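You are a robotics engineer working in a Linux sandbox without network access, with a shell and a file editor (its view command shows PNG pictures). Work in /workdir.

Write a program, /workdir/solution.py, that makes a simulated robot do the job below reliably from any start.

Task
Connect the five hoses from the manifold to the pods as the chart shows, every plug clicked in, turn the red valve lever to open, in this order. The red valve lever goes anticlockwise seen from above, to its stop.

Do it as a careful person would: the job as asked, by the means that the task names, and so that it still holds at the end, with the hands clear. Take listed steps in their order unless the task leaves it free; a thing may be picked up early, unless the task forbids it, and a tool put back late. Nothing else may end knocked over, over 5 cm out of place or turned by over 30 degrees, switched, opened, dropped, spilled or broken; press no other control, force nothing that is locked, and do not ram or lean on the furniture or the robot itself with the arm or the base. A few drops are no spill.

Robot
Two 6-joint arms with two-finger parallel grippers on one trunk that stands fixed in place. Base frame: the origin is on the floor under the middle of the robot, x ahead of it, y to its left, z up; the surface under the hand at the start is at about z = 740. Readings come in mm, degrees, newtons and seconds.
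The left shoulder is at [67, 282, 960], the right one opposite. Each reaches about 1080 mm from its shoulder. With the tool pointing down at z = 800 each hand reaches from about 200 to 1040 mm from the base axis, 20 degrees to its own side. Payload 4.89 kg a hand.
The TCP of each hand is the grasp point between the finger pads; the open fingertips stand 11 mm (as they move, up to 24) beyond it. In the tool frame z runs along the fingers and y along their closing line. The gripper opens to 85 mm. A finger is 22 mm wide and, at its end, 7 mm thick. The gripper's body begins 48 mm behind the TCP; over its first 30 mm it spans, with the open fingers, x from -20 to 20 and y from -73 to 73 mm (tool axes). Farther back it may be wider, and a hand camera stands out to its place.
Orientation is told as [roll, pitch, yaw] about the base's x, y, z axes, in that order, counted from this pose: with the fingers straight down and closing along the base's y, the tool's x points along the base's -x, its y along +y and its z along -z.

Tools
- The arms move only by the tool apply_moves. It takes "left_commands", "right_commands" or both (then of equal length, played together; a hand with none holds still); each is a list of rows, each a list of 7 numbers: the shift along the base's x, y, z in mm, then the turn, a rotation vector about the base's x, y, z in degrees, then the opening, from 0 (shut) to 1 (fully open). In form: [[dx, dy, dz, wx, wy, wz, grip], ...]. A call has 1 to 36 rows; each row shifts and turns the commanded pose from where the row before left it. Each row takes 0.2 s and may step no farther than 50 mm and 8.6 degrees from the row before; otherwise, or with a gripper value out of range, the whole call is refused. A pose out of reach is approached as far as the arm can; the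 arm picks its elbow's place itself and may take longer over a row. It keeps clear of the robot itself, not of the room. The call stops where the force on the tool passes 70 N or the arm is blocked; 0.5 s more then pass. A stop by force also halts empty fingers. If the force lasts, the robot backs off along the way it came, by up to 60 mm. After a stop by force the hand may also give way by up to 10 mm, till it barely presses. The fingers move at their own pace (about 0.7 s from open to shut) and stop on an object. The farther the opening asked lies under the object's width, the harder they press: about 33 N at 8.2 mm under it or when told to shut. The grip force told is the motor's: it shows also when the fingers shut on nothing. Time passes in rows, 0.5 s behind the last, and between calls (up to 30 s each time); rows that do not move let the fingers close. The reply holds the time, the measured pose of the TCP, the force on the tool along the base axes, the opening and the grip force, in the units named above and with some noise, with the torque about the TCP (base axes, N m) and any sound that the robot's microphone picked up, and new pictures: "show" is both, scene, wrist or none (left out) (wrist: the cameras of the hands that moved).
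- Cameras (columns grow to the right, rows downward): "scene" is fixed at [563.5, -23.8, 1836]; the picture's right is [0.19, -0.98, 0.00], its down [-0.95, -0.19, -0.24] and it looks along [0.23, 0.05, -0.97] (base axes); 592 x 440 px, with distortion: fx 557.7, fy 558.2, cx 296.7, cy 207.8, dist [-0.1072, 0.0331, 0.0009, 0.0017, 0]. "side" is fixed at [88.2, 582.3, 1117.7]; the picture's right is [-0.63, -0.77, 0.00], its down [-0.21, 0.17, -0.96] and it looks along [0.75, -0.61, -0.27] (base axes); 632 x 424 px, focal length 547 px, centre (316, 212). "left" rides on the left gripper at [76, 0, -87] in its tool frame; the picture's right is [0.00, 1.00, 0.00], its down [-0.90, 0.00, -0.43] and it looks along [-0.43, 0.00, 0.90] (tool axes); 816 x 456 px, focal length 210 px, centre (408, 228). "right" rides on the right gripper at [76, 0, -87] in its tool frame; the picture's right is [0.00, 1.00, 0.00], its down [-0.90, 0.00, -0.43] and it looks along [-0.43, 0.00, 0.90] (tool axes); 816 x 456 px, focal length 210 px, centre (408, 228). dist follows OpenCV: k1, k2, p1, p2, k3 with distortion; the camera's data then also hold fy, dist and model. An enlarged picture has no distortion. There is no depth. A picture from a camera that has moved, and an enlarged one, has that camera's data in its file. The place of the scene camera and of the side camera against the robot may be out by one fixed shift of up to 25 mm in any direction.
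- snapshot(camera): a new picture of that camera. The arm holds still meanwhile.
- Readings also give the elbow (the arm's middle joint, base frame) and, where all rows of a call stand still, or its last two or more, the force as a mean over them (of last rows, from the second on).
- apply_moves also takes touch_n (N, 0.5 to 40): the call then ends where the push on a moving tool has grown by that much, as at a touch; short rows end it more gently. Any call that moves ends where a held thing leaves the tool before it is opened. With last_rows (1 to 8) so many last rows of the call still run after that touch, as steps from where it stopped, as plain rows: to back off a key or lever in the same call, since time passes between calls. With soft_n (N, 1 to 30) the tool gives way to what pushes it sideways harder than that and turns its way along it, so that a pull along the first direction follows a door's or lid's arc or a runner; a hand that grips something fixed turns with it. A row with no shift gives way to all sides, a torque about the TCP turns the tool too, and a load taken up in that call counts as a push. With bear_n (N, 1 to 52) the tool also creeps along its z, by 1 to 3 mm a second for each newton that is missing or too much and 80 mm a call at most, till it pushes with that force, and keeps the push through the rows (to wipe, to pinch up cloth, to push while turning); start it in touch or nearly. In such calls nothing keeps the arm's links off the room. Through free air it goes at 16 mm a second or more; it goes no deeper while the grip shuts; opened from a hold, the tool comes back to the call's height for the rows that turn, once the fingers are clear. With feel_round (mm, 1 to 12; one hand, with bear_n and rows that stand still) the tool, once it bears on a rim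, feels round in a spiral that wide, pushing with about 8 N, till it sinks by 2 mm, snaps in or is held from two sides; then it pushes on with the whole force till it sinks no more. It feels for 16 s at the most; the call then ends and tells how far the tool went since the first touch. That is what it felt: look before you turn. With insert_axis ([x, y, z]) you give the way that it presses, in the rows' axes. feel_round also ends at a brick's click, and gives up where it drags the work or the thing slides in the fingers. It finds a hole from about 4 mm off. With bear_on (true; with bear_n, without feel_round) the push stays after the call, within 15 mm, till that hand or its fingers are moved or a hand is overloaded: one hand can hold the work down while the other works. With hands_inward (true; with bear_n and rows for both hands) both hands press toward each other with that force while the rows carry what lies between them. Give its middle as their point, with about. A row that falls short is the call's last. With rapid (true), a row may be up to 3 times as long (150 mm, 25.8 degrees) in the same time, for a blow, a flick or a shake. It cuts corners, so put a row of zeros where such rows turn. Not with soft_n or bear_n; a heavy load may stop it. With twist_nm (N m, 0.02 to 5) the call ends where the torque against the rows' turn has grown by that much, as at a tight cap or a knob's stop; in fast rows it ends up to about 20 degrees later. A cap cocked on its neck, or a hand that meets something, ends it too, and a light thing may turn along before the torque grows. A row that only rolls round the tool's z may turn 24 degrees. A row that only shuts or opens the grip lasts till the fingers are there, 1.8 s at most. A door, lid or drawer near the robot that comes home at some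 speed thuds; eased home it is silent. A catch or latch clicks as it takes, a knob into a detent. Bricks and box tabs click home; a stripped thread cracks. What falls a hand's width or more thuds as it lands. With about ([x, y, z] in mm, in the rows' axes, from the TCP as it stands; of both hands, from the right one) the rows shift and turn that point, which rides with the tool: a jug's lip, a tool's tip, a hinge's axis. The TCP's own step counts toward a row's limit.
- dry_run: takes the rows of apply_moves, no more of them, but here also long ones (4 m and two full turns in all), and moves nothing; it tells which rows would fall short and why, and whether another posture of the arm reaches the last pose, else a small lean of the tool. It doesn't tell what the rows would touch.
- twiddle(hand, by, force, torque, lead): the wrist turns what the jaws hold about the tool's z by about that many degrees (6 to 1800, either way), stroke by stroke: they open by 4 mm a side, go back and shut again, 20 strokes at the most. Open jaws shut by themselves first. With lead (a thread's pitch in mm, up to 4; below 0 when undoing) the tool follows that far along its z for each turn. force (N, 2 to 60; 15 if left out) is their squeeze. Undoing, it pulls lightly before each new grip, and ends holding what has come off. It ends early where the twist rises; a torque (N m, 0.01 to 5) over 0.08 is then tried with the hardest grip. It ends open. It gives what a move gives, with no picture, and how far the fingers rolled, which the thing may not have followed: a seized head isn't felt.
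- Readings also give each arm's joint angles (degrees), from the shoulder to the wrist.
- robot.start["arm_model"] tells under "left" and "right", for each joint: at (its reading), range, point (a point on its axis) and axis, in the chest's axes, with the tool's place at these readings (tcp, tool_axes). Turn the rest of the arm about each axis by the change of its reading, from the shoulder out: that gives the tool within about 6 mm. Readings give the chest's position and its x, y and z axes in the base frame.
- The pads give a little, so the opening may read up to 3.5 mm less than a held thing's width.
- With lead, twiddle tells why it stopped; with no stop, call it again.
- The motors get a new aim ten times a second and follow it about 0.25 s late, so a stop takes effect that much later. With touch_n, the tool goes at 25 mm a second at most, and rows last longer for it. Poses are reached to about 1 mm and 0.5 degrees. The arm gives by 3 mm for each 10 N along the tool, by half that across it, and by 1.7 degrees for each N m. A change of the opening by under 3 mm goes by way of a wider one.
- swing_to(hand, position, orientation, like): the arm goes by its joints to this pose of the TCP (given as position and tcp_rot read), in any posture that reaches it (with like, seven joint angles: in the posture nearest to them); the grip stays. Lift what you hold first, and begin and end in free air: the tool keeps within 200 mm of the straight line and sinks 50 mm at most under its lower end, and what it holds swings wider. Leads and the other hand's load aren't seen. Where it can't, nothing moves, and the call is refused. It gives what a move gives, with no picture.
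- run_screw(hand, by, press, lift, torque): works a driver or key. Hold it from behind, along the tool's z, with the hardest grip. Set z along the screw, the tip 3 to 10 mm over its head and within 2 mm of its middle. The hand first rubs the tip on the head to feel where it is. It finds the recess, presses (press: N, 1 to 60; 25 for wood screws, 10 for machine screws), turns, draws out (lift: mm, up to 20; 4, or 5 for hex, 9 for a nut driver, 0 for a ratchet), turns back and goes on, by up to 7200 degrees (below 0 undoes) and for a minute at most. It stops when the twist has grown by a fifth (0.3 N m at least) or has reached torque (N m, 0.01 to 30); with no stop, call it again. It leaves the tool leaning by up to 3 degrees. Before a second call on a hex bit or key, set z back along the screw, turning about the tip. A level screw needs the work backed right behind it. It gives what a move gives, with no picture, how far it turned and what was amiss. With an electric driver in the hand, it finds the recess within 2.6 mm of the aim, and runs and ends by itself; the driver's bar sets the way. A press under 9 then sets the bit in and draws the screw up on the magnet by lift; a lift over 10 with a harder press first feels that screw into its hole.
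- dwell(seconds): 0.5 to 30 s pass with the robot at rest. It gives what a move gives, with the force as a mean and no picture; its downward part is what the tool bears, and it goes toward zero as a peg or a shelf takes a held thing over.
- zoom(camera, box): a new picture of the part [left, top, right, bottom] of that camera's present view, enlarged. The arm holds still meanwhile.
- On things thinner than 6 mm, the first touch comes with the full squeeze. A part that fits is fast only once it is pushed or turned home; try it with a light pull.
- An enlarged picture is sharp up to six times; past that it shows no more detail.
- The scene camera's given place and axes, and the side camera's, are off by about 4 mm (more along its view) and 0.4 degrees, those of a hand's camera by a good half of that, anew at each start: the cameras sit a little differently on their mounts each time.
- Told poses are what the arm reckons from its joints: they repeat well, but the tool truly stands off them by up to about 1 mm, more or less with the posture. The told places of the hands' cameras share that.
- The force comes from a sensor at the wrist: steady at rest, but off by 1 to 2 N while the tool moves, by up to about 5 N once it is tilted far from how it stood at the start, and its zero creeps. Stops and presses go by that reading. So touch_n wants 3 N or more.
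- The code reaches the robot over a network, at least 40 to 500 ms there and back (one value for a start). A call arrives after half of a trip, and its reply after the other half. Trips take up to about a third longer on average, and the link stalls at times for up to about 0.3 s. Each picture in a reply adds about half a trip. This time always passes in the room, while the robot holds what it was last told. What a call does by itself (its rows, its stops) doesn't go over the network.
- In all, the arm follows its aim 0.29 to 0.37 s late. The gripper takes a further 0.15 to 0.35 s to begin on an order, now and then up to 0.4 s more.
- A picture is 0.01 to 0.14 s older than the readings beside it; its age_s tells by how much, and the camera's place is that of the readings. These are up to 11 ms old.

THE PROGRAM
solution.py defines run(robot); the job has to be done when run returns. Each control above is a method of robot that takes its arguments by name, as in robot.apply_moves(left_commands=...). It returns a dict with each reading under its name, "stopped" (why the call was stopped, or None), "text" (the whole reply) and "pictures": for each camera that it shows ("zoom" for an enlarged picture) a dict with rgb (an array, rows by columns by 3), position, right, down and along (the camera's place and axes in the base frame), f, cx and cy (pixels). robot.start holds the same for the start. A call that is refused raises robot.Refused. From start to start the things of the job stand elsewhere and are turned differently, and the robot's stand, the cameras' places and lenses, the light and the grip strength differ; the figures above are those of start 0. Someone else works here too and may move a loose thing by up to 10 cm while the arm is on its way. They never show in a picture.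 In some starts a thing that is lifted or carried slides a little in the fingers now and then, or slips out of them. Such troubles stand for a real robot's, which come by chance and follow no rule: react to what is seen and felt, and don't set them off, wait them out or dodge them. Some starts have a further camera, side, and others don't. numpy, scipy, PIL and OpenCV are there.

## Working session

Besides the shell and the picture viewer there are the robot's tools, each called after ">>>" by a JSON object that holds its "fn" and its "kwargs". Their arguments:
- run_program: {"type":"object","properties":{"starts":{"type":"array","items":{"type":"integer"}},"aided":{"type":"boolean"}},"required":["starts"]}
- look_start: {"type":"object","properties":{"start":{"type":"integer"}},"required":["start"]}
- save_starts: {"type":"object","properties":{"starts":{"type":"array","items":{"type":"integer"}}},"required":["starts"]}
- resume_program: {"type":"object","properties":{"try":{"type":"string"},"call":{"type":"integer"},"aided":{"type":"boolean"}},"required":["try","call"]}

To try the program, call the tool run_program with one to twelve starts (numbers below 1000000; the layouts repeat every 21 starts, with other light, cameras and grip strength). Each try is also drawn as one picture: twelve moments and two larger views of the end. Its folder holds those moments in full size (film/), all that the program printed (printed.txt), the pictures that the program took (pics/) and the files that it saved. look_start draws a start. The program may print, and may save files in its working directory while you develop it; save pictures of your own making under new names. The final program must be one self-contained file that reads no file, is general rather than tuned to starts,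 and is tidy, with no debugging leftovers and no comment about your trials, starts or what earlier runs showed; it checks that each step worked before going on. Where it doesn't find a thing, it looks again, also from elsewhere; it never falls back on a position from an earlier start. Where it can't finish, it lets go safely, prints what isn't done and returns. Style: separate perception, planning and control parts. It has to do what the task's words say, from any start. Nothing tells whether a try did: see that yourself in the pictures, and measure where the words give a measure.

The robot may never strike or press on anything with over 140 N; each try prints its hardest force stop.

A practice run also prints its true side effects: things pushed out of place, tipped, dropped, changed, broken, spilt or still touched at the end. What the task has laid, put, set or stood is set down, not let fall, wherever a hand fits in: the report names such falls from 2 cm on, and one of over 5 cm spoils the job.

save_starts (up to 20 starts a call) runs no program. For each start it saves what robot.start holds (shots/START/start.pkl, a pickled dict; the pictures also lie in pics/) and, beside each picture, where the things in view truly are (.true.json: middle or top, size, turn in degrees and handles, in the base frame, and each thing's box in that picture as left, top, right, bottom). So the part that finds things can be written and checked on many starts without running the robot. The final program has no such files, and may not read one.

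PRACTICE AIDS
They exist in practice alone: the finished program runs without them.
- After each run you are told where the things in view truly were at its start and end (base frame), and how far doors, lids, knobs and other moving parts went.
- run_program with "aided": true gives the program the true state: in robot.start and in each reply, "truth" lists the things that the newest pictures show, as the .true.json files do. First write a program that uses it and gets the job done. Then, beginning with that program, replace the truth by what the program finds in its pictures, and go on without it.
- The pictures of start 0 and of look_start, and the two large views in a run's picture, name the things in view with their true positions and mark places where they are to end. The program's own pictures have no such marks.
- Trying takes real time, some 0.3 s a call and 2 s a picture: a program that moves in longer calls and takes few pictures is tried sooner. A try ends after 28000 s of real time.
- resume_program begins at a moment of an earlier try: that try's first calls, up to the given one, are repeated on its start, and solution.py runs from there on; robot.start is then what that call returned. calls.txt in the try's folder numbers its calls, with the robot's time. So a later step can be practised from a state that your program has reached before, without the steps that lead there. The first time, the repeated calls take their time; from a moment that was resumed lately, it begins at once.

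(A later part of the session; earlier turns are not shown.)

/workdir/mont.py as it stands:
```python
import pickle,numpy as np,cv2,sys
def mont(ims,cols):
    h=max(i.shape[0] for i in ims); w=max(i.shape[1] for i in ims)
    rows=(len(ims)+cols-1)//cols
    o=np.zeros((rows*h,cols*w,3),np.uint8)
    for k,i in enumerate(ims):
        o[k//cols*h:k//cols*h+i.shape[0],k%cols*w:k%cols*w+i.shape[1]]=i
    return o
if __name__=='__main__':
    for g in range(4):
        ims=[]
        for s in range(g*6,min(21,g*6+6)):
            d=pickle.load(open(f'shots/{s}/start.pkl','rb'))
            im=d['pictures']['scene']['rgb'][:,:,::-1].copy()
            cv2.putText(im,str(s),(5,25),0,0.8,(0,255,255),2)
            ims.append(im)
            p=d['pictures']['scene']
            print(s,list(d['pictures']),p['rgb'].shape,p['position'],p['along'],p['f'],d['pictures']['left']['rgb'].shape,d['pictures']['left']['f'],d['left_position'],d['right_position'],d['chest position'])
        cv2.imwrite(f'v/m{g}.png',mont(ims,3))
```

```bash
cd /workdir && cat src/p1_geometry.py src/p3_parts.py
```

```text
import itertools
from dataclasses import dataclass, field

import cv2
import numpy as np
from scipy import ndimage
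from scipy.optimize import least_squares, linear_sum_assignment
from scipy.spatial import cKDTree
from scipy.spatial.transform import Rotation

# ======================================================================================
# Geometry (mm and degrees, base frame unless said otherwise)
# ======================================================================================

X, Y, Z = np.eye(3)
HANDS = ("left", "right")
SIDE = {"left": 1, "right": -1}
OTHER = {"left": "right", "right": "left"}
TOOL_DOWN = np.diag([-1.0, 1.0, -1.0])
TABLE_Z = 740.0
FULL_OPENING, FINGERTIP, PAD_HALF_WIDTH = 85.0, 24.0, 11.0


class Trouble(Exception):
    """A step did not work."""


class NoWay(Trouble):
    """A pose cannot be reached; nothing has moved."""


def unit(v):
    v = np.asarray(v, float)
    return v / np.maximum(np.linalg.norm(v, axis=-1, keepdims=True), 1e-9)


def length(v):
    return np.linalg.norm(v, axis=-1)


def flat(v):
    return np.asarray(v, float) * [1, 1, 0]


def turn(axis, angle):
    return Rotation.from_rotvec(unit(axis) * angle, degrees=True).as_matrix()


def turn_vector(matrix):
    return Rotation.from_matrix(matrix).as_rotvec(degrees=True)


def heading(azimuth):
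    a = np.radians(azimuth)
    return np.stack([np.cos(a), np.sin(a), np.zeros_like(a)], -1)


def azimuth_of(v):
    return float(np.degrees(np.arctan2(v[1], v[0])))


def wrap(angle):
    return (angle + 180) % 360 - 180


def angle_between(a, b):
    return float(np.degrees(np.arccos(np.clip(unit(a) @ unit(b), -1, 1))))


def aligning(a, b):
    """The least rotation that takes direction a to direction b."""
    axis = np.cross(a, b)
    if length(axis) < 1e-6:
        axis = np.cross(a, X if abs(a[0]) < 0.9 else Y)
    return turn(axis, angle_between(a, b))


class Pose:
    """A place p and axes R (columns)."""

    def __init__(self, p=(0, 0, 0), R=None):
        self.p = np.array(p, float)
        self.R = np.eye(3) if R is None else np.array(R, float)

    def __matmul__(self, other):
        return Pose(self(other.p), self.R @ other.R)

    def __call__(self, points):
        return np.asarray(points, float) @ self.R.T + self.p

    def inverse(self):
        return Pose(-self.R.T @ self.p, self.R.T)

    def shifted(self, shift):
        return Pose(self.p + shift, self.R)

    def nudged(self, step):
        """Moved by a shift and a rotation vector in its own axes."""
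        return self @ Pose(step[:3], Rotation.from_rotvec(step[3:], degrees=True).as_matrix())


# ======================================================================================
# Perception: plugs and sockets
# ======================================================================================
# A plug's frame has its origin at the tip of the pin and z towards the hose. A socket's place is
# the middle of the top of its black collar.

PIN_LENGTH, NUT_TOP, SLEEVE_TOP = 14.5, 22.0, 43.3
SLEEVE_MIDDLE = 32.0
SLEEVE_RADIUS, HOSE_RADIUS = 7.03, 3.0
COLLAR_RADIUS, MOUTH_RADIUS, COLLAR_HEIGHT, SEAL_DEPTH = 8.75, 5.7, 46.0, 3.6
LEAST_FIT, SURE_FIT = 0.4, 0.5     # shares of an outline that find an edge


def held_plug_outline(eye):
    """The edges of a plug that finger pads on its sleeve leave in plain view."""
    front = azimuth_of(eye) + np.linspace(-65, 65, 9)
    boot = (4.92, 44.3), (3.37, 49.4)
    parts = flanks(eye, (3.92, 3), (3.92, 9), 5) + flanks(eye, *boot, 4)
    parts += [rim(2.7, -0.2, front[2:-2]), rim(SLEEVE_RADIUS, NUT_TOP, front),
              rim(SLEEVE_RADIUS, SLEEVE_TOP, front), rim(*boot[0], front), rim(*boot[1], front)]
    corners = 8.45 * heading(np.arange(7) * 60.0)
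    facing = [(eye - corners[i]) @ (corners[i] + corners[i + 1]) > 0 for i in range(6)]
    for i in range(6):
        if facing[i]:
            parts += [segment(corners[i] + z * Z, corners[i + 1] + z * Z, 5) for z in (PIN_LENGTH, NUT_TOP)]
        if facing[i] or facing[i - 1]:
            parts.append(segment(corners[i] + (PIN_LENGTH + 0.5) * Z, corners[i] + (NUT_TOP - 1.5) * Z, 5))
    return parts


def plug_outline(eye):
    return held_plug_outline(eye) + flanks(eye, (SLEEVE_RADIUS, NUT_TOP + 2), (SLEEVE_RADIUS, SLEEVE_TOP - 1), 8)


def collar_outline(eye):
    near = azimuth_of(eye)
    return [rim(COLLAR_RADIUS, 0, near + np.arange(0, 360, 10.0)),
            rim(MOUTH_RADIUS, 0.15, near + np.arange(0, 360, 15.0)),
            rim(4.4, -1.35, near + np.arange(90, 271, 15.0))]


def plug_likeness(view, colour, nuts, axes):
    """For many guesses (middle of the nut, axis): how much the picture looks like such a plug."""
    side = unit(np.cross(axes, view.pose.p - nuts))
    frame = np.stack([np.cross(side, axes), side, axes], 1)

    def read(image, points):
        return sample(image, view.project(nuts[:, None] + np.array(points, float) @ frame))

    on_sleeve = [(f, s, z) for z in (7, 14, 22) for f, s in ((4.5, -5.3), (7, 0), (4.5, 5.3))]
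    pairs = [((0, 6.2 * s, z), (0, 8 * s, z)) for z in (8, 15, 22) for s in (-1, 1)]
    pairs += [((0, 2 * s, 38), (0, 4.5 * s, 38)) for s in (-1, 1)]
    inside, outside = (read(view.smooth, points) for points in zip(*pairs))
    nut = read(view.colour("brass"), [(5.5, -5.5, 0), (8, 0, -2.3), (8, 0, 2.3), (5.5, 5.5, 0)]).mean(1)
    pin = 1 - read(view.colour("brass"), [(4, 0, -14), (8, 0, -6)]).mean(1)
    sleeve = read(view.colour(colour), on_sleeve).mean(1)
    hose = read(view.colour(colour), [(0, 0, 33), (0, 0, 41)]).mean(1)
    contrast = np.sqrt(ramp(length(inside - outside), 6, 70)).mean(1)
    return nut * sleeve * (0.3 + 0.7 * pin) * (0.5 + 0.5 * hose) * (0.1 + 0.9 * contrast)


def search_plugs(view, colour, guess, reach, ranges=(1.0,), leans=(-12, -6, 0, 6, 12), most=1):
    """Rough poses of the plugs that a view shows near the guess, the likeliest first.

    ranges are shares of the guess's distance from the camera, and leans turn it in the picture.
    """
    eye, nut_height, upright = view.pose.p, (PIN_LENGTH + NUT_TOP) / 2, guess.R[:, 2]
    frame = aligning(Z, unit(guess(nut_height * Z) - eye))
    places = Plan(Pose(guess(nut_height * Z), frame), reach, reach, 1.5).points.reshape(-1, 3)
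    size = max(1, int(4 * view.scale(guess.p)))
    places = places[sample(cv2.blur(view.colour("brass"), (size, size)), view.project(places)) > 0.55]
    if not len(places):
        return []
    rng = np.random.default_rng(0)
    places = np.vstack([eye + (rng.permutation(places)[:3000] - eye) * share for share in ranges])
    axes = np.tile([turn(frame[:, 2], lean) @ upright for lean in leans], (len(places), 1))
    nuts = np.repeat(places, len(leans), 0) + 2 * axes

    def score(nuts, axes):
        return plug_likeness(view, colour, nuts, axes) * (0.5 + 0.5 * (axes @ upright) ** 2)

    scores, found = score(nuts, axes), []
    wander = (frame * [1, 1, 4 * (len(ranges) > 1)]).T
    while scores.max() > 0.08 and len(found) < most + 2:
        nut, axis = nuts[scores.argmax()], axes[scores.argmax()]
        for point in (nut, nut + 15 * axis):
            scores[length(view.project(nuts) - view.project(point)) < 11 * view.scale(nut)] = 0
        for spread in (2.0, 1.5, 1.0, 0.7):
            tried = nut + rng.normal(0, spread, (300, 3)) @ wander, unit(axis + rng.normal(0, spread / 20, (300, 3)))
            likeness = score(*tried)
            top = np.argsort(-likeness)[:20]
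            nut, axis = tried[0][top].mean(0), unit(tried[1][top].mean(0))
        found.append((likeness[top].mean(), Pose(nut - axis * nut_height, aligning(Z, axis))))
    found.sort(key=lambda item: -item[0])
    debug("search_plugs", found=found[:most])
    return [pose for likeness, pose in found[:most] if likeness > 0.2]


def find_plugs(view, colour, near):
    """Rough poses of what may be plugs that hang near a place."""
    plugs = search_plugs(view, colour, Pose(near), 160, np.geomspace(0.6, 1.45, 6), range(-36, 37, 12), 4)
    return [Pose(plug(25 * Z) - 25 * Z, aligning(Z, plug.R[:, 2] + Z)) for plug in plugs]


def fit_plug(view, starts, outline):
    """The best fit of a plug's outline from any of the starts, whichever way its nut is turned."""
    doubt = (length(starts[0].p - view.pose.p) / 40,) * 3 + (10, 10, 15)
    fits = [fit_outline([view], start @ Pose(R=turn(Z, roll)), outline, doubt, (1.2, 0.7, 0.35))
            for start in starts for roll in range(0, 60, 15)]
    fits = [fit_outline([view], pose, outline, doubt, (0.25, 0.15, 0.12))
            for pose, _ in sorted(fits, key=lambda fit: -fit[1])[:3]]
    return max(fits, key=lambda fit: fit[1])


def swung(plug, axis, angle, height):
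    """The plug turned about a point of its own axis."""
    R = turn(axis, angle) @ plug.R
    return Pose(plug(height * Z) - height * R[:, 2], R)


def measure_plug(view, colour, guess):
    """A free plug's exact pose from an enlarged view, or None."""
    eye, fits = view.pose.p, []
    for share in (1, 0.92, 1.08, 0.85, 0.78, 1.17, 0.72, 0.66):
        trial = guess.shifted((share - 1) * (guess(18 * Z) - eye))
        rough, = search_plugs(view, colour, trial, 24) or [trial]
        sideways = unit(np.cross(rough.p - eye, rough.R[:, 2]))
        axis = unit(guess.R[:, 2] - sideways * (guess.R[:, 2] @ sideways))
        start = Pose(rough(25 * Z) - 25 * axis, aligning(Z, axis))
        fits.append(fit_plug(view, [swung(start, sideways, lean, 25) for lean in (0, -12, 12, -24, 24)], plug_outline))
        debug("measure_plug", support=fits[-1][1], pose=fits[-1][0], guess=trial)
        if fits[-1][1] > SURE_FIT:
            break
    plug, support = max(fits, key=lambda fit: fit[1])
    return plug if support > LEAST_FIT else None


def middle_of_swing(plugs):
    tip, top = np.mean([plug([0 * Z, Z]) for plug in plugs], 0)
    return Pose(tip, aligning(Z, top - tip))


def measure_held_plug(view, tool, hold):
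    """A held plug's exact pose in the tool frame, from a guess at it; or None."""
    for shifts in ([(0, 0, 0)], itertools.product((-8, -4, 0, 4, 8), (-7, -3.5, 0, 3.5), (-12, 0, 12))):
        starts = [tool @ swung(hold, Y, lean, SLEEVE_MIDDLE).shifted(x * X + s * hold.R[:, 2]) for x, s, lean in shifts]
        plug, support = fit_plug(view, starts, held_plug_outline)
        debug("measure_held", support=support, hold=tool.inverse() @ plug)
        if support > SURE_FIT:
            break
    return tool.inverse() @ plug if support > LEAST_FIT else None


def plug_stands(view, colour, socket):
    """Whether the view shows a plug of that colour standing in the socket."""
    nuts = socket + (NUT_TOP - PIN_LENGTH) / 2 * Z + np.array(list(itertools.product((-1.5, 0, 1.5), repeat=3)))
    return plug_likeness(view, colour, nuts, np.tile(Z, (len(nuts), 1))).max() > 0.12


def collar_likeness(view, plan):
    """For each cell of the plan: how much a dark ring of the collar's size seems to lie round it."""
    image = cv2.GaussianBlur(plan.draw(view, view.rgb), (0, 0), 0.25 / plan.step)
    slopes = [s / plan.step for s in np.gradient(image, axis=(0, 1))]
    brightest, seen = image.max(-1), view.shows(plan.points)
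    dark = (ramp(brightest, 190, 100) * ramp(brightest - image.min(-1), 45, 20) * seen).astype(np.float32)
    ring, outer, inner = np.zeros((3, *dark.shape))
    ways = heading(np.arange(0, 360, 15.0))[:, :2]
    for way in ways:
        def at(field_, radius):
            return ndimage.shift(field_, np.round(-way * radius / plan.step), order=0)

        edge = length(slopes[0] * way[0] + slopes[1] * way[1])
        skew = length(slopes[0] * way[1] - slopes[1] * way[0])
        edge = edge ** 2 / (edge ** 2 + 6 * skew ** 2 + 100)
        ring += at(dark, (COLLAR_RADIUS + MOUTH_RADIUS) / 2) / len(ways)
        outer += at(edge, COLLAR_RADIUS) / len(ways)
        inner += at(edge, MOUTH_RADIUS - 0.5) / len(ways)
    return ring ** 3 * (0.7 * outer + 0.3 * inner)


def sight_collar(view, guess, reach, depth_doubt=0.01):
    """Where one view shows the collar that should be near the guess, or None."""
    if not view.shows(guess, 10 * view.scale(guess)):
        return None
    plan = Plan(Pose(guess), reach + 10, reach + 10, 0.4)
    likeness = collar_likeness(view, plan) * (length(plan.points - guess) <= reach)
    if likeness.max() < 0.15:
        return None
    # The collar's dark side looks much like its top, so the fit is tried at steps along the line of sight.
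    sight = unit(guess - view.pose.p)
    step, doubt = unit(flat(sight)) / abs(sight[2]), (2, 2, depth_doubt, 0.01, 0.01, 0.01)
    starts = [guess] + [plan.best(likeness) + count * step for count in range(-1, 4)]
    fits = [fit_outline([view], Pose(start), collar_outline, doubt, (0.6, 0.4, 0.25, 0.15)) for start in starts]
    pose, support = max(fits, key=lambda fit: fit[1])
    debug("sight_collar", likeness=likeness.max(), support=support)
    return pose.p if support > 0.25 else None


def adjust_bundle(sightings, sockets, firmness):
    """Fits a hand camera's mounting error and the sockets' places to sightings (view, index, pixel)."""
    def misses(x):
        correction, places = Pose().nudged(x[:6]), sockets + x[6:].reshape(-1, 3)
        out = []
        for view, index, pixel in sightings:
            local = (view.told @ correction).inverse()(places[index])
            out.append((local[:2] - (pixel - view.centre) / view.f * local[2]) / 0.3)
        return np.concatenate([*out, x[:3] / 3.0, x[3:6] / 0.3, x[6:] * firmness])

    fit = least_squares(misses, np.zeros(6 + sockets.size), loss="soft_l1")
    spread = 0.3 * float(np.median(np.abs(fit.fun[:2 * len(sightings)])))
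    return Pose().nudged(fit.x[:6]), sockets + fit.x[6:].reshape(-1, 3), spread
```

```bash
cd /workdir && cat src/p4_scene.py; cat ed.py; cat t_aim.py; cat dev.py
```

```text
# ======================================================================================
# Perception: the manifold, the pods, the chart, the lever and the loose hoses
# ======================================================================================

POD_TO_SOCKET, POD_HEIGHT, LEVER_HEIGHT = 41.0, 40.0, 48.0
MANIFOLD_HALF_WIDTH, MANIFOLD_HEIGHT = 17.0, 30.0
CHART_LEAN, CHART_HEIGHT, CHART_MARGIN = 29.0, 300.0, 25.0
TUBE_OPENINGS = (24.0, 17.0, 13.0)


def facing_robot(middle, along):
    """A level frame with y along the given line, to the left, and x away from the robot."""
    left = unit(flat(along)) * np.sign(np.cross(middle, along)[2])
    return Pose(middle, np.stack([np.cross(left, Z), left, Z], 1))


def find_manifold(view):
    """The frame of the long blue block, or None."""
    plan = Plan(Pose([800, 0, TABLE_Z + MANIFOLD_HEIGHT]), 350, 600, 2.0)
    bars = [plan.oblong(blob) for blob in blobs(plan.closed(plan.opened(plan.mask(view, "blue"), 8), 16), 800)]
    bars = [bar for bar in bars if 220 < bar[2] < 300 and 25 < bar[3] < 90]
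    if not bars:
        return None
    middle, along, _, width = min(bars, key=lambda bar: bar[0][0])
    return facing_robot(middle, along) @ Pose([width / 2 - MANIFOLD_HALF_WIDTH, 0, -MANIFOLD_HEIGHT])


def highest_peaks(plan, scores, count, apart):
    scores, peaks = scores.copy(), []
    for _ in range(count):
        peaks.append((plan.best(scores), scores.max()))
        scores[length(plan.points - peaks[-1][0]) < apart] = -1
    return peaks


def pod_likeness(view, plan):
    """For each cell of the plan: how much the dark, rounded square of a pod's lid seems to lie round it."""
    grey = np.log(plan.draw(view, view.rgb).mean(-1) + 20)
    out = length(np.maximum(np.abs(np.moveaxis(np.indices((49, 49)), 0, -1) - 24.0) * plan.step - 13, 0))
    scores = []
    for radius in np.arange(4.5, 7.6, 0.5):
        seal, beside = ramp(np.abs(out - radius), 1.7, 0.7), ramp(np.abs(np.abs(out - radius) - 2.9), 1.1, 0.1)
        scores.append(cv2.filter2D(grey, -1, (beside / beside.sum() - seal / seal.sum()).astype(np.float32)))
    return np.max(scores, 0) * (plan.depth(view.shows(plan.points, 2)) > 30)


def find_sockets(view, manifold):
    """The five ports, the five pods' sockets and the pods' middles, each from left to right; or None."""
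    tops = Plan(manifold @ Pose([-170, 0, POD_HEIGHT]), 120, 240, 1.0)
    pods = highest_peaks(tops, pod_likeness(view, tops), 5, 45)
    plan = Plan(manifold @ Pose([-110, 0, COLLAR_HEIGHT]), 150, 220, 0.6)
    likeness, local = collar_likeness(view, plan), manifold.inverse()(plan.points)
    ports = highest_peaks(plan, likeness * (np.abs(local[..., 0]) < 12) * (np.abs(local[..., 1]) < 125), 5, 35)
    inlets = [highest_peaks(plan, likeness * (length(flat(plan.points - pod - manifold.R[:, 0] * POD_TO_SOCKET)) < 10),
                            1, 0)[0] for pod, _ in pods]
    debug("find_sockets", pods=[s for _, s in pods], ports=[s for _, s in ports], inlets=[s for _, s in inlets])
    if min(score for _, score in pods) < 0.2 or min(score for _, score in ports + inlets) < 0.12:
        return None
    return [np.array(sorted((place for place, _ in group), key=lambda place: -place @ manifold.R[:, 1]))
            for group in (ports, inlets, pods)]


def glyph(mask):
    """The largest mark in a mask, brought to a standard size."""
    marks = blobs(mask)
    if not marks:
        return np.zeros(256)
    box = marks[0][ndimage.find_objects(marks[0].astype(int))[0]]
    small = cv2.GaussianBlur(cv2.resize(box.astype(np.float32), (16, 16), interpolation=cv2.INTER_AREA), (0, 0), 0.7)
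    return unit(small.ravel() - small.mean())


def read_label(view, pose, half, sign):
    """The light (sign 1) or dark (sign -1) mark on a flat place, as a glyph."""
    grey = sign * Plan(pose, half, 14, 0.5).draw(view, view.rgb)[..., 0]
    return glyph(grey > np.percentile(grey, [4, 96]).mean())


def read_numerals(view, manifold, ports):
    """The labels on the manifold's front, under its ports."""
    drop = manifold.R @ [-MANIFOLD_HALF_WIDTH, 0, MANIFOLD_HEIGHT / 2 - COLLAR_HEIGHT - 2]
    return [read_label(view, Pose(port + drop, manifold.R @ turn(Y, -90) @ turn(Z, 180)), 12, 1) for port in ports]


def read_letters(view, manifold, pods):
    """The labels on top of the pods."""
    return [read_label(view, Pose(pod, manifold.R @ turn(Z, 180)), 14, -1) for pod in pods]


def match_labels(on_chart, on_things):
    """For each label of the chart, the thing that bears it; a near tie goes to the same order."""
    likeness = np.array(on_chart) @ np.array(on_things).T
    debug("match_labels", diagonal=np.diag(likeness), rest=(likeness - np.eye(5)).max())
    return linear_sum_assignment(-likeness - 0.3 * np.eye(len(likeness)))[1]


def chart_plan(foot, width):
    sheet = foot @ Pose(R=turn(Y, CHART_LEAN - 90)) @ Pose([CHART_HEIGHT / 2, 0, 0], turn(Z, 180))
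    return Plan(sheet, CHART_HEIGHT / 2 - 8, width / 2 - 8, 1.0)


def chart_ink(plan, view, colour):
    """Where the chart is printed in that colour, however pale the picture makes it."""
    hue, saturation, _ = cv2.split(cv2.cvtColor(plan.draw(view, view.smooth), cv2.COLOR_RGB2HSV))
    return (np.abs(wrap(hue - HUES[colour][0])) < HUES[colour][1] + 7) & (saturation > 0.3)


def chart_bars(plan, view):
    """The blue bar that stands for the manifold on the chart."""
    return blobs(plan.opened(plan.closed(chart_ink(plan, view, "blue"), 20), 14), 8000)


def find_chart(view, manifold):
    """The level frame at the middle of the chart's foot and the chart's width, or None."""
    plan = Plan(manifold @ Pose([140, 0, 0]), 155, 480, 1.5)
    grey = plan.draw(view, view.smooth).min(-1)
    sheets = blobs(plan.opened(plan.closed(plan.opened(grey > 0.65 * np.percentile(grey, 95), 5), 12), 12), 8000)
    if not sheets:
        return None
    columns = np.flatnonzero(sheets[0].any(0))
    edge = plan.place(np.c_[sheets[0].argmax(0)[columns], columns])
    lines = [np.abs(np.cross(unit(b - a), edge - a)[:, 2]) < 3 for a, b in zip(edge[::8], edge[80::8])]
    edge = edge[max(lines, key=np.sum)] if lines else edge[:1]
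    if length(edge[-1] - edge[0]) < 200:
        return None
    foot = facing_robot(edge.mean(0), np.linalg.svd(edge - edge.mean(0), full_matrices=False)[2][0])
    plan = chart_plan(foot, 700)
    bars = chart_bars(plan, view)
    if not bars:
        return None
    middle, _, width, _ = plan.oblong(bars[0])
    return foot @ Pose(foot.inverse()(middle) * Y), width + 2 * CHART_MARGIN


def read_chart(view, foot, width):
    """The chart's lines as {colour: (numeral, letter)} with the glyphs of both rows, or None."""
    plan = chart_plan(foot, width)
    bars = chart_bars(plan, view)
    if not bars:
        return None
    rows, columns = np.indices(plan.shape)
    below = (rows > rows[bars[0]].mean()) & ~plan.grown(bars[0], 3)
    ends, lowest = {}, []
    for colour in COLOURS[:4]:
        line = plan.opened(chart_ink(plan, view, colour) & below, 1.5)
        if line.sum() < 200:
            return None
        lowest.append(rows[line].max())
        ends[colour] = [columns[line & near].mean() for near in (rows < rows[line].min() + 8, rows > lowest[-1] - 8)]
    grey = plan.draw(view, view.smooth)[..., 0]
    bar, band = plan.depth(bars[0]) > 1, np.abs(rows - np.median(lowest) - 25) < 21
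    numerals = plan.opened(bar & (grey > np.percentile(grey[bar], [40, 98]).mean()), 1.0)
    letters = plan.opened(band & (grey < np.percentile(grey[band], [2, 40]).mean()), 1.0)
    labels = [sorted(blobs(mask, 60)[:5], key=lambda blob: columns[blob].mean()) for mask in (numerals, letters)]
    if min(map(len, labels)) < 5:
        return None
    lines = {colour: tuple(int(np.argmin([abs(columns[blob].mean() - end) for blob in row]))
                           for row, end in zip(labels, both)) for colour, both in ends.items()}
    unused = [set(range(5)) - set(taken) for taken in zip(*lines.values())]
    if max(map(len, unused)) > 1:
        return None
    lines["white"] = tuple(rest.pop() for rest in unused)
    return lines, *([glyph(blob) for blob in row] for row in labels)


def find_lever(view, manifold):
    """The middle and the direction of the lever's red grip, or None."""
    plan = Plan(manifold @ Pose([0, 0, LEVER_HEIGHT]), 110, 290, 0.7)
    grips = [plan.oblong(blob) for blob in blobs(plan.opened(plan.closed(plan.mask(view, "red"), 1), 8), 1200)]
    grips = [grip for grip in grips if 42 < grip[2] < 75 and grip[3] < 32]
    return grips[0][:2] if grips else None


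@dataclass
class LyingHose:
    """A loose hose as seen from above."""
    points: np.ndarray      # along the middle of the tube
    tangents: np.ndarray
    spare: dict             # for each opening, the room left round fingers that straddle each point
    bend: np.ndarray        # the middle of the bend
    ends: np.ndarray        # halfway between the plugs

    def legs(self):
        return unit(flat(self.ends - self.bend))


class TableMap:
    """A view redrawn on the table, with a mask for each hose's colour."""

    def __init__(self, view, middle, solids, half=(300, 360)):
        self.eye = view.pose.p
        self.plan = plan = Plan(Pose([*middle[:2], TABLE_Z + HOSE_RADIUS]), *half, 0.75)
        self.seen = view.shows_past_fingers(plan.points)
        self.masks = {colour: plan.mask(view, colour) & self.seen & ~self.hidden_by(solids, colour) for colour in COLOURS}
        self.nuts = plan.opened(plan.mask(view, "brass"), 4.5)
        grey, window = plan.draw(view, view.smooth).min(-1), np.ones((int(34 / plan.step),) * 2, np.uint8)
        self.masks["white"] &= (grey > 105) & (cv2.morphologyEx(grey, cv2.MORPH_TOPHAT, window) > 55)

    def on_table(self, points):
        """Where points appear on the map."""
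        rays = points - self.eye
        return self.eye + rays * (self.plan.pose.p[2] - self.eye[2]) / np.minimum(rays[..., 2:], -20)

    def hidden_by(self, solids, colour):
        hidden = np.zeros(self.plan.shape, np.uint8)
        for box in solids:
            if colour in box.colours:
                cells = self.plan.cell(self.on_table(box.corners()))
                cv2.fillConvexPoly(hidden, cv2.convexHull(np.round(cells[:, ::-1]).astype(np.int32)), 1)
        return hidden > 0

    def read(self, image, points):
        return self.plan.read(image, self.on_table(points))

    def hose(self, colour):
        """The mask of the hose of that colour, or None."""
        plan = self.plan
        pieces = [piece for piece in blobs(plan.closed(self.masks[colour], 1), 150) if plan.oblong(piece)[2] > 26]
        if not pieces:
            return None
        own = np.any(pieces, 0)
        own &= blobs(plan.grown(own, 18))[0]
        return own if own.sum() * plan.step ** 2 > 500 else None


def trace_tube(plan, own):
    """Points and tangents along the middle of a hose's tube, and the middles of its plugs."""
    depth = cv2.GaussianBlur(plan.depth(own), (0, 0), 1.0)
    ridge = own & (depth > 1.6) & (depth > cv2.dilate(depth, np.ones((3, 3))) - 0.25)
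    radius = np.clip(np.median(depth[ridge]), HOSE_RADIUS, 2 * HOSE_RADIUS) if ridge.any() else HOSE_RADIUS
    plugs = [plan.points[blob].mean(0) for blob in blobs(depth > 1.8 * radius, 25)[:2]]
    points, area = plan.points[ridge & ~plan.grown(depth > 1.6 * radius, 9)], plan.points[own]
    points = points[np.unique(np.round(points / 2), axis=0, return_index=True)[1]]
    kept, tangents = [], []
    for point, near in zip(points, cKDTree(area).query_ball_point(points, 3 * radius)):
        spread, axes = np.linalg.eigh(np.cov(area[near].T))
        if spread[2] > 3 * spread[1]:
            kept.append(point + axes[:, 1] * ((area[near].mean(0) - point) @ axes[:, 1]))
            tangents.append(axes[:, 2])
    return np.array(kept), np.array(tangents), plugs


def raise_tube(points, eye, colour, others):
    """Moves a tube's points up their lines of sight to where the other maps show the tube too."""
    heights = np.arange(0, 200, 2.0)
    raised = points[:, None] + (eye - points)[:, None] * (heights / (eye[2] - points[0, 2]))[:, None]
    agreement = sum(table.read(cv2.GaussianBlur(table.masks[colour].astype(np.float32), (0, 0), 2.5).clip(0, 0.85), raised)
                    for table in others)
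    near = np.exp(-0.5 * (length(points[:, None] - points) / 8) ** 2)
    agreement = near @ agreement / near.sum(1, keepdims=True) - heights / 1000 + 0.1 * (heights == 0)
    return raised[np.arange(len(points)), agreement.argmax(1)], agreement.max(1) / len(others)


def find_hose(tables, colour):
    """The hose of that colour, from a map made from above and others made from the side; or None."""
    top, own = tables[0], tables[0].hose(colour)
    if own is None:
        return None
    plan = top.plan
    points, tangents, plugs = trace_tube(plan, own)
    if len(points) < 30:
        return None
    area = plan.points[own]
    ends = np.mean(plugs or area, 0)
    bend = area[length(area - ends) > length(area - ends).max() - 7].mean(0)
    others = plan.opened((np.any(list(top.masks.values()), 0) | plan.grown(top.nuts, 3)) & ~plan.grown(own, 1.5), 1.0)
    frames, free, free_of_others = np.stack([tangents, np.cross(Z, tangents)], 1), plan.depth(~(others | own)), plan.depth(~others)

    def least(image, across):
        spots = np.array(list(itertools.product(np.linspace(-PAD_HALF_WIDTH, PAD_HALF_WIDTH, 7), across)))
        return plan.read(image, points[:, None] + spots @ frames).min(1)

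    spare = {opening: np.minimum(least(free, np.outer((-1, 1), opening / 2 + np.array([0, 3.5, 7])).ravel()) + 1,
                                 least(free_of_others, np.linspace(-1, 1, 11) * (opening / 2 + 7)))
             for opening in TUBE_OPENINGS}
    raised, agreement = raise_tube(points, top.eye, colour, tables[1:])
    bend, ends = (place + (raised - points)[length(points - place).argmin()] for place in (bend, ends))
    sure = agreement > 0.5
    debug("find_hose", points=len(points), sure=sure.sum(), plugs=len(plugs), z=np.percentile(raised[:, 2], [10, 50, 90, 100]))
    if sure.sum() < 15:
        return None
    return LyingHose(raised[sure], tangents[sure], {opening: room[sure] for opening, room in spare.items()}, bend, ends)


def still_lies(view, colour, hose, place):
    """Whether the view shows the hose where it was seen before, near that place."""
    table = TableMap(view, place, [], (200, 200))
    points = hose.points[view.shows_past_fingers(hose.points) & (length(hose.points - place) < 80)]
    shown = table.plan.grown(table.plan.mask(view, colour) if place[2] > TABLE_Z + 30 else table.masks[colour], 1.0)
    return len(points) > 3 and table.read(shown, points).mean() > 0.7
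def sub(f,a,b):
    f='/workdir/src/'+[x for x in __import__('os').listdir('/workdir/src') if x.startswith(f)][0]
    s=open(f).read(); assert s.count(a)==1,(f,a,s.count(a)); open(f,'w').write(s.replace(a,b))
def between(f,a,b,new):
    """replace from the start of a up to (not including) b"""
    f='/workdir/src/'+[x for x in __import__('os').listdir('/workdir/src') if x.startswith(f)][0]
    s=open(f).read(); assert s.count(a)==1,(f,a,s.count(a)); i=s.index(a); j=len(s) if b is None else s.index(b,i+1)
    open(f,'w').write(s[:i]+new+s[j:])
from dev import *
import re
from multiprocessing import Pool
VERB[0]=False
def one(run):
    rig,site,links=ST(run,'known'); cur={}; out=[]
    for l in open(f'runs/{run}/log.txt'):
        m=re.match(r"(\d+) zoom \{'camera': '(\w+)",l)
        if m: z=int(m.group(1)),m.group(2)
        m=re.search(r'hold=\[(.*?)\]\^\[(.*?)\]',l)
        if m: mh=np.array(m.group(1).split(),float)
        if '# aim' in l: cur[z[1]]=[z[0],mh,0]
        m=re.search(r"\} ([LR]) (\[.*?\]) (\[.*?\])",l)
        if m:
            h='left' if m.group(1)=='L' else 'right'; t=P(eval(m.group(2)),eval(m.group(3)))
            if 'feel_round' in l: cur[h][2]=1
        if '# pull' in l:
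            n,hp,f=cur[h]; v=RV(run,n,rig.correction); tip=t(hp)+PIN_LENGTH*Z
            s=site.sockets[h][length(site.sockets[h]-tip).argmin()]
            a=unit(flat(s-v.pose.p)); B=np.array([a,np.cross(Z,a),Z])
            e=[s]+[sight_collar(v,s,6,d) for d in (.01,3)]
            out.append([h=='left',f,*np.concatenate([B@(tip-x) for x in e])])
    return np.array(out)
runs=[f.split('/')[1] for f in sorted(glob.glob(f'runs/{sys.argv[1]}*/log.txt'))]
with Pool(2) as p: O=p.map(one,runs)
np.set_printoptions(precision=1)
for r,o in zip(runs,O):
    for h in (1,0):
        x=o[o[:,0]==h]; print(r[-3:],'RL'[h],int(x[:,1].sum()),'cal',x[:,2],'z%.1f'%np.median(x[:,4]),'fix',x[:,5],'free',x[:,8],'across %.1f %.1f'%(np.abs(x[:,3]).max(),np.abs(x[:,6]).max()))
A=np.vstack(O); print(np.median(A[:,2:],0),A[:,2:].std(0))
import glob,pickle,sys
for f in sorted(glob.glob('/workdir/src/p*.py')): exec(compile(open(f).read(),f,'exec'))
from mont import mont
np.set_printoptions(precision=2,suppress=True,linewidth=160)
def LP(path):
    d=pickle.load(open(path,'rb')); return list(d['rep']['pictures'].values())[0],d
def LV(path): return View(LP(path)[0])
def tool(rep,h): return Pose(rep[h+'_position'],Rotation.from_euler('xyz',rep[h+'_tcp_rot'],degrees=True).as_matrix()@TOOL_DOWN)
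def overlay(view,pose,outline,k=2,pad=25):
    pts=np.concatenate([a for a,b in outline(pose.inverse()(view.pose.p))]); px=view.project(pose(pts))
    lo=np.clip(px.min(0)-pad,0,view.size-20).astype(int);hi=np.clip(px.max(0)+pad,lo+10,view.size).astype(int)
    if k>20: k=k/max(hi-lo)
    im=cv2.resize(view.rgb[lo[1]:hi[1],lo[0]:hi[0],::-1].astype(np.uint8),None,fx=k,fy=k,interpolation=cv2.INTER_CUBIC)
    for q in (px-lo+.5)*k-.5: cv2.circle(im,(int(q[0]*16),int(q[1]*16)),20,(255,0,255),-1,cv2.LINE_AA,4)
    return im
VERB=[True]
def fmt(v):
    if isinstance(v,Pose): return '%s^%s'%(np.round(v.p,1),np.round(v.R[:,2],2))
    if isinstance(v,(float,np.floating)): return '%.2f'%v
    if isinstance(v,np.ndarray): return str(np.round(v,2))
    if isinstance(v,(list,tuple)): return '['+', '.join(fmt(x) for x in v)+']'
    if isinstance(v,dict): return '{'+', '.join(f'{k}:{fmt(x)}' for k,x in v.items())+'}'
    return str(v)
def debug(tag,**kw):
    if VERB[0]: print('  #',tag,' '.join(f'{k}={fmt(v)}' for k,v in kw.items()))
def RV(run,n,corr=None):
    d=pickle.load(open(f'/workdir/runs/{run}/v%03d.pkl'%n,'rb')); p=d['pic']; p['rgb']=cv2.imdecode(p['rgb'],1)
    v=View(p,corr[d['cam']] if corr else None); v.truth=d['truth']; v.cam=d['cam']; return v
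def VN(run): return sorted(int(f.split('/v')[-1][:-4]) for f in glob.glob(f'/workdir/runs/{run}/v*.pkl'))
def bgr(v,t=None,k=1):
    im=np.ascontiguousarray((v.rgb if isinstance(v,View) else v)[:,:,::-1]).clip(0,255).astype(np.uint8)
    if k!=1: im=cv2.resize(im,None,fx=k,fy=k,interpolation=cv2.INTER_AREA)
    if t is not None: cv2.putText(im,str(t),(4,16),0,.55,(0,255,255),1)
    return im
def save(ims,cols): cv2.imwrite('/workdir/v/s.png',mont(ims,cols))
def thaw(o):
    if isinstance(o,tuple):
        x=object.__new__(globals()[o[1]]); vars(x).update(thaw(o[2])); return x
    if isinstance(o,dict): return {k:thaw(v) for k,v in o.items()}
    if isinstance(o,list): return [thaw(v) for v in o]
    return o
def ST(run,name): return thaw(pickle.load(open(sorted(glob.glob(f'/workdir/runs/{run}/s*{name}*.pkl'))[0],'rb')))
def stash(*a): pass
def P(p,e): return Pose(p,Rotation.from_euler('xyz',e,degrees=True).as_matrix()@TOOL_DOWN)
def poses_at(run,n):
    import re
    out={}
    for l in open(glob.glob(f'/workdir/runs/{run}*/log.txt')[0]):
        m=re.match(r'(\d+) t',l)
        if m and int(m.group(1))<=n:
            for h,p,e in re.findall(r' ([LR]) (\[.*?\]) (\[.*?\])',l): out['left' if h=='L' else 'right']=P(eval(p),eval(e))
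    return out
NAMES=['f']*24+['body']*4+['cam']*2+['sh','elbI','elb','kneeO','knee','wrist']+['up']*5+['e']+['fore']*6+['k','w']
def worst(room,p,op=14):
    a,b=(room.arms[h].spheres(p[h],op) for h in HANDS)
    if a is None or b is None: return 'unreach',a is None,b is None
    G=length(a[:,None,:3]-b[:,:3])-a[:,None,3]-b[:,3]; i,j=np.unravel_index(G.argmin(),G.shape); return round(G.min()),NAMES[i],NAMES[j]
```

```bash
cd /workdir && timeout 550 python3 t_aim.py 032 2>&1 | tail -20
```

```text
119 L 4 cal [0.2 0.  1.3 0.1 1.9] z1.5 fix [ 0.1 -0.4  1.2 -0.5  1.5] free [-1.3 -1.2 -0.1 -2.2  0.2] across 0.6 0.3
119 R 4 cal [ 2.2  1.  -2.   0.5  0.5] z1.2 fix [ 1.9  1.1 -2.1  0.1  0.2] free [ 0.2 -0.3 -2.9 -1.2 -0.6] across 1.1 1.0
t42 L 6 cal [ 0.5 11.4 -0.9 -2.4 -1.3 -0.1] z1.5 fix [-0.3  9.7 -2.  -1.4 -2.8  0.5] free [ 0.8  7.8 -3.8 -2.8 -4.8 -0.6] across 4.5 4.7
t42 R 0 cal [ 0.3  1.1  0.7  0.4 -0.4] z1.2 fix [0.7 0.7 0.7 0.  0. ] free [-0.5 -0.2 -0.   0.1 -0.9] across 0.8 0.5
t43 L 1 cal [-0.6  0.   0.7 -0.4  0.7] z1.2 fix [-0.6  0.4  0.  -0.2  1.1] free [-0.8 -1.1 -0.7 -0.5 -0.4] across 0.9 0.3
t43 R 0 cal [-0.4  0.1 -0.1 -0.5 -0.5] z0.9 fix [0.5 0.2 0.6 0.3 0.4] free [-0.6 -0.7 -0.3 -0.1 -0. ] across 0.7 0.2
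t46 L 1 cal [-1.3 -1.4 -0.5  0.1  0.3] z1.8 fix [-1.3 -1.4 -1.   0.   0.2] free [-0.2 -0.4 -0.3 -0.8 -1.2] across 0.8 0.3
t46 R 1 cal [ 0.  -1.  -1.7 -1.  -1.2] z2.3 fix [-1.5 -3.  -1.3 -2.2 -0.9] free [ 0.1 -2.  -1.  -0.4 -0.7] across 1.0 0.4
t49 L 4 cal [-1.6 -0.5 -1.5 -3.2 -2.6] z0.9 fix [-1.6 -1.1 -3.5 -3.8 -3.7] free [-0.1 -3.  -4.6 -2.9 -5.2] across 0.7 0.5
t49 R 1 cal [-0.1  1.8 -0.   0.7 -0.2] z1.2 fix [0.2 1.4 0.3 0.7 0.2] free [-0.9  0.5 -0.6 -1.7 -0.5] across 0.5 0.3
t52 L 0 cal [-0.8 -0.7  0.7 -0.2  0.4] z0.8 fix [-1.  -0.6 -0.2  0.5  0. ] free [-0.2 -0.6 -0.6 -0.8  0.2] across 1.1 0.5
t52 R 3 cal [ 0.5  0.3 -2.9 -2.1 -0.6] z0.4 fix [ 0.9  0.5 -3.  -2.  -0.5] free [-0.3 -0.6 -3.8 -3.1 -1.1] across 1.1 0.6
t60 L 0 cal [-0.5 -0.7 -0.7 -1.2 -1.3] z1.7 fix [-0.4 -0.8 -1.  -1.3 -1. ] free [-0.8 -0.4 -0.1 -0.9 -0.7] across 0.6 0.5
t60 R 1 cal [-2.  -0.   0.4 -0.8  0.3] z1.2 fix [-2.3  0.6 -0.1 -0.3 -0.2] free [-3.2 -0.  -1.  -0.6 -0.7] across 0.8 0.7
t98 L 2 cal [ 0.2 -1.2  2.7  0.5] z1.5 fix [ 0.5 -0.6  0.6 -0.4] free [-0.6 -1.   0.2 -0.4] across 0.6 0.2
t98 R 2 cal [ 0.5  1.1 -2.7 -0.2] z0.1 fix [ 0.9  1.8 -2.7  0. ] free [-0.5  0.1 -3.7 -0.8] across 1.3 0.6
[-0.1 -0.   1.3 -0.1  0.   1.3 -0.6  0.   1.6] [1.7 0.7 1.3 1.7 0.6 1.3 1.6 0.6 1.4]
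```

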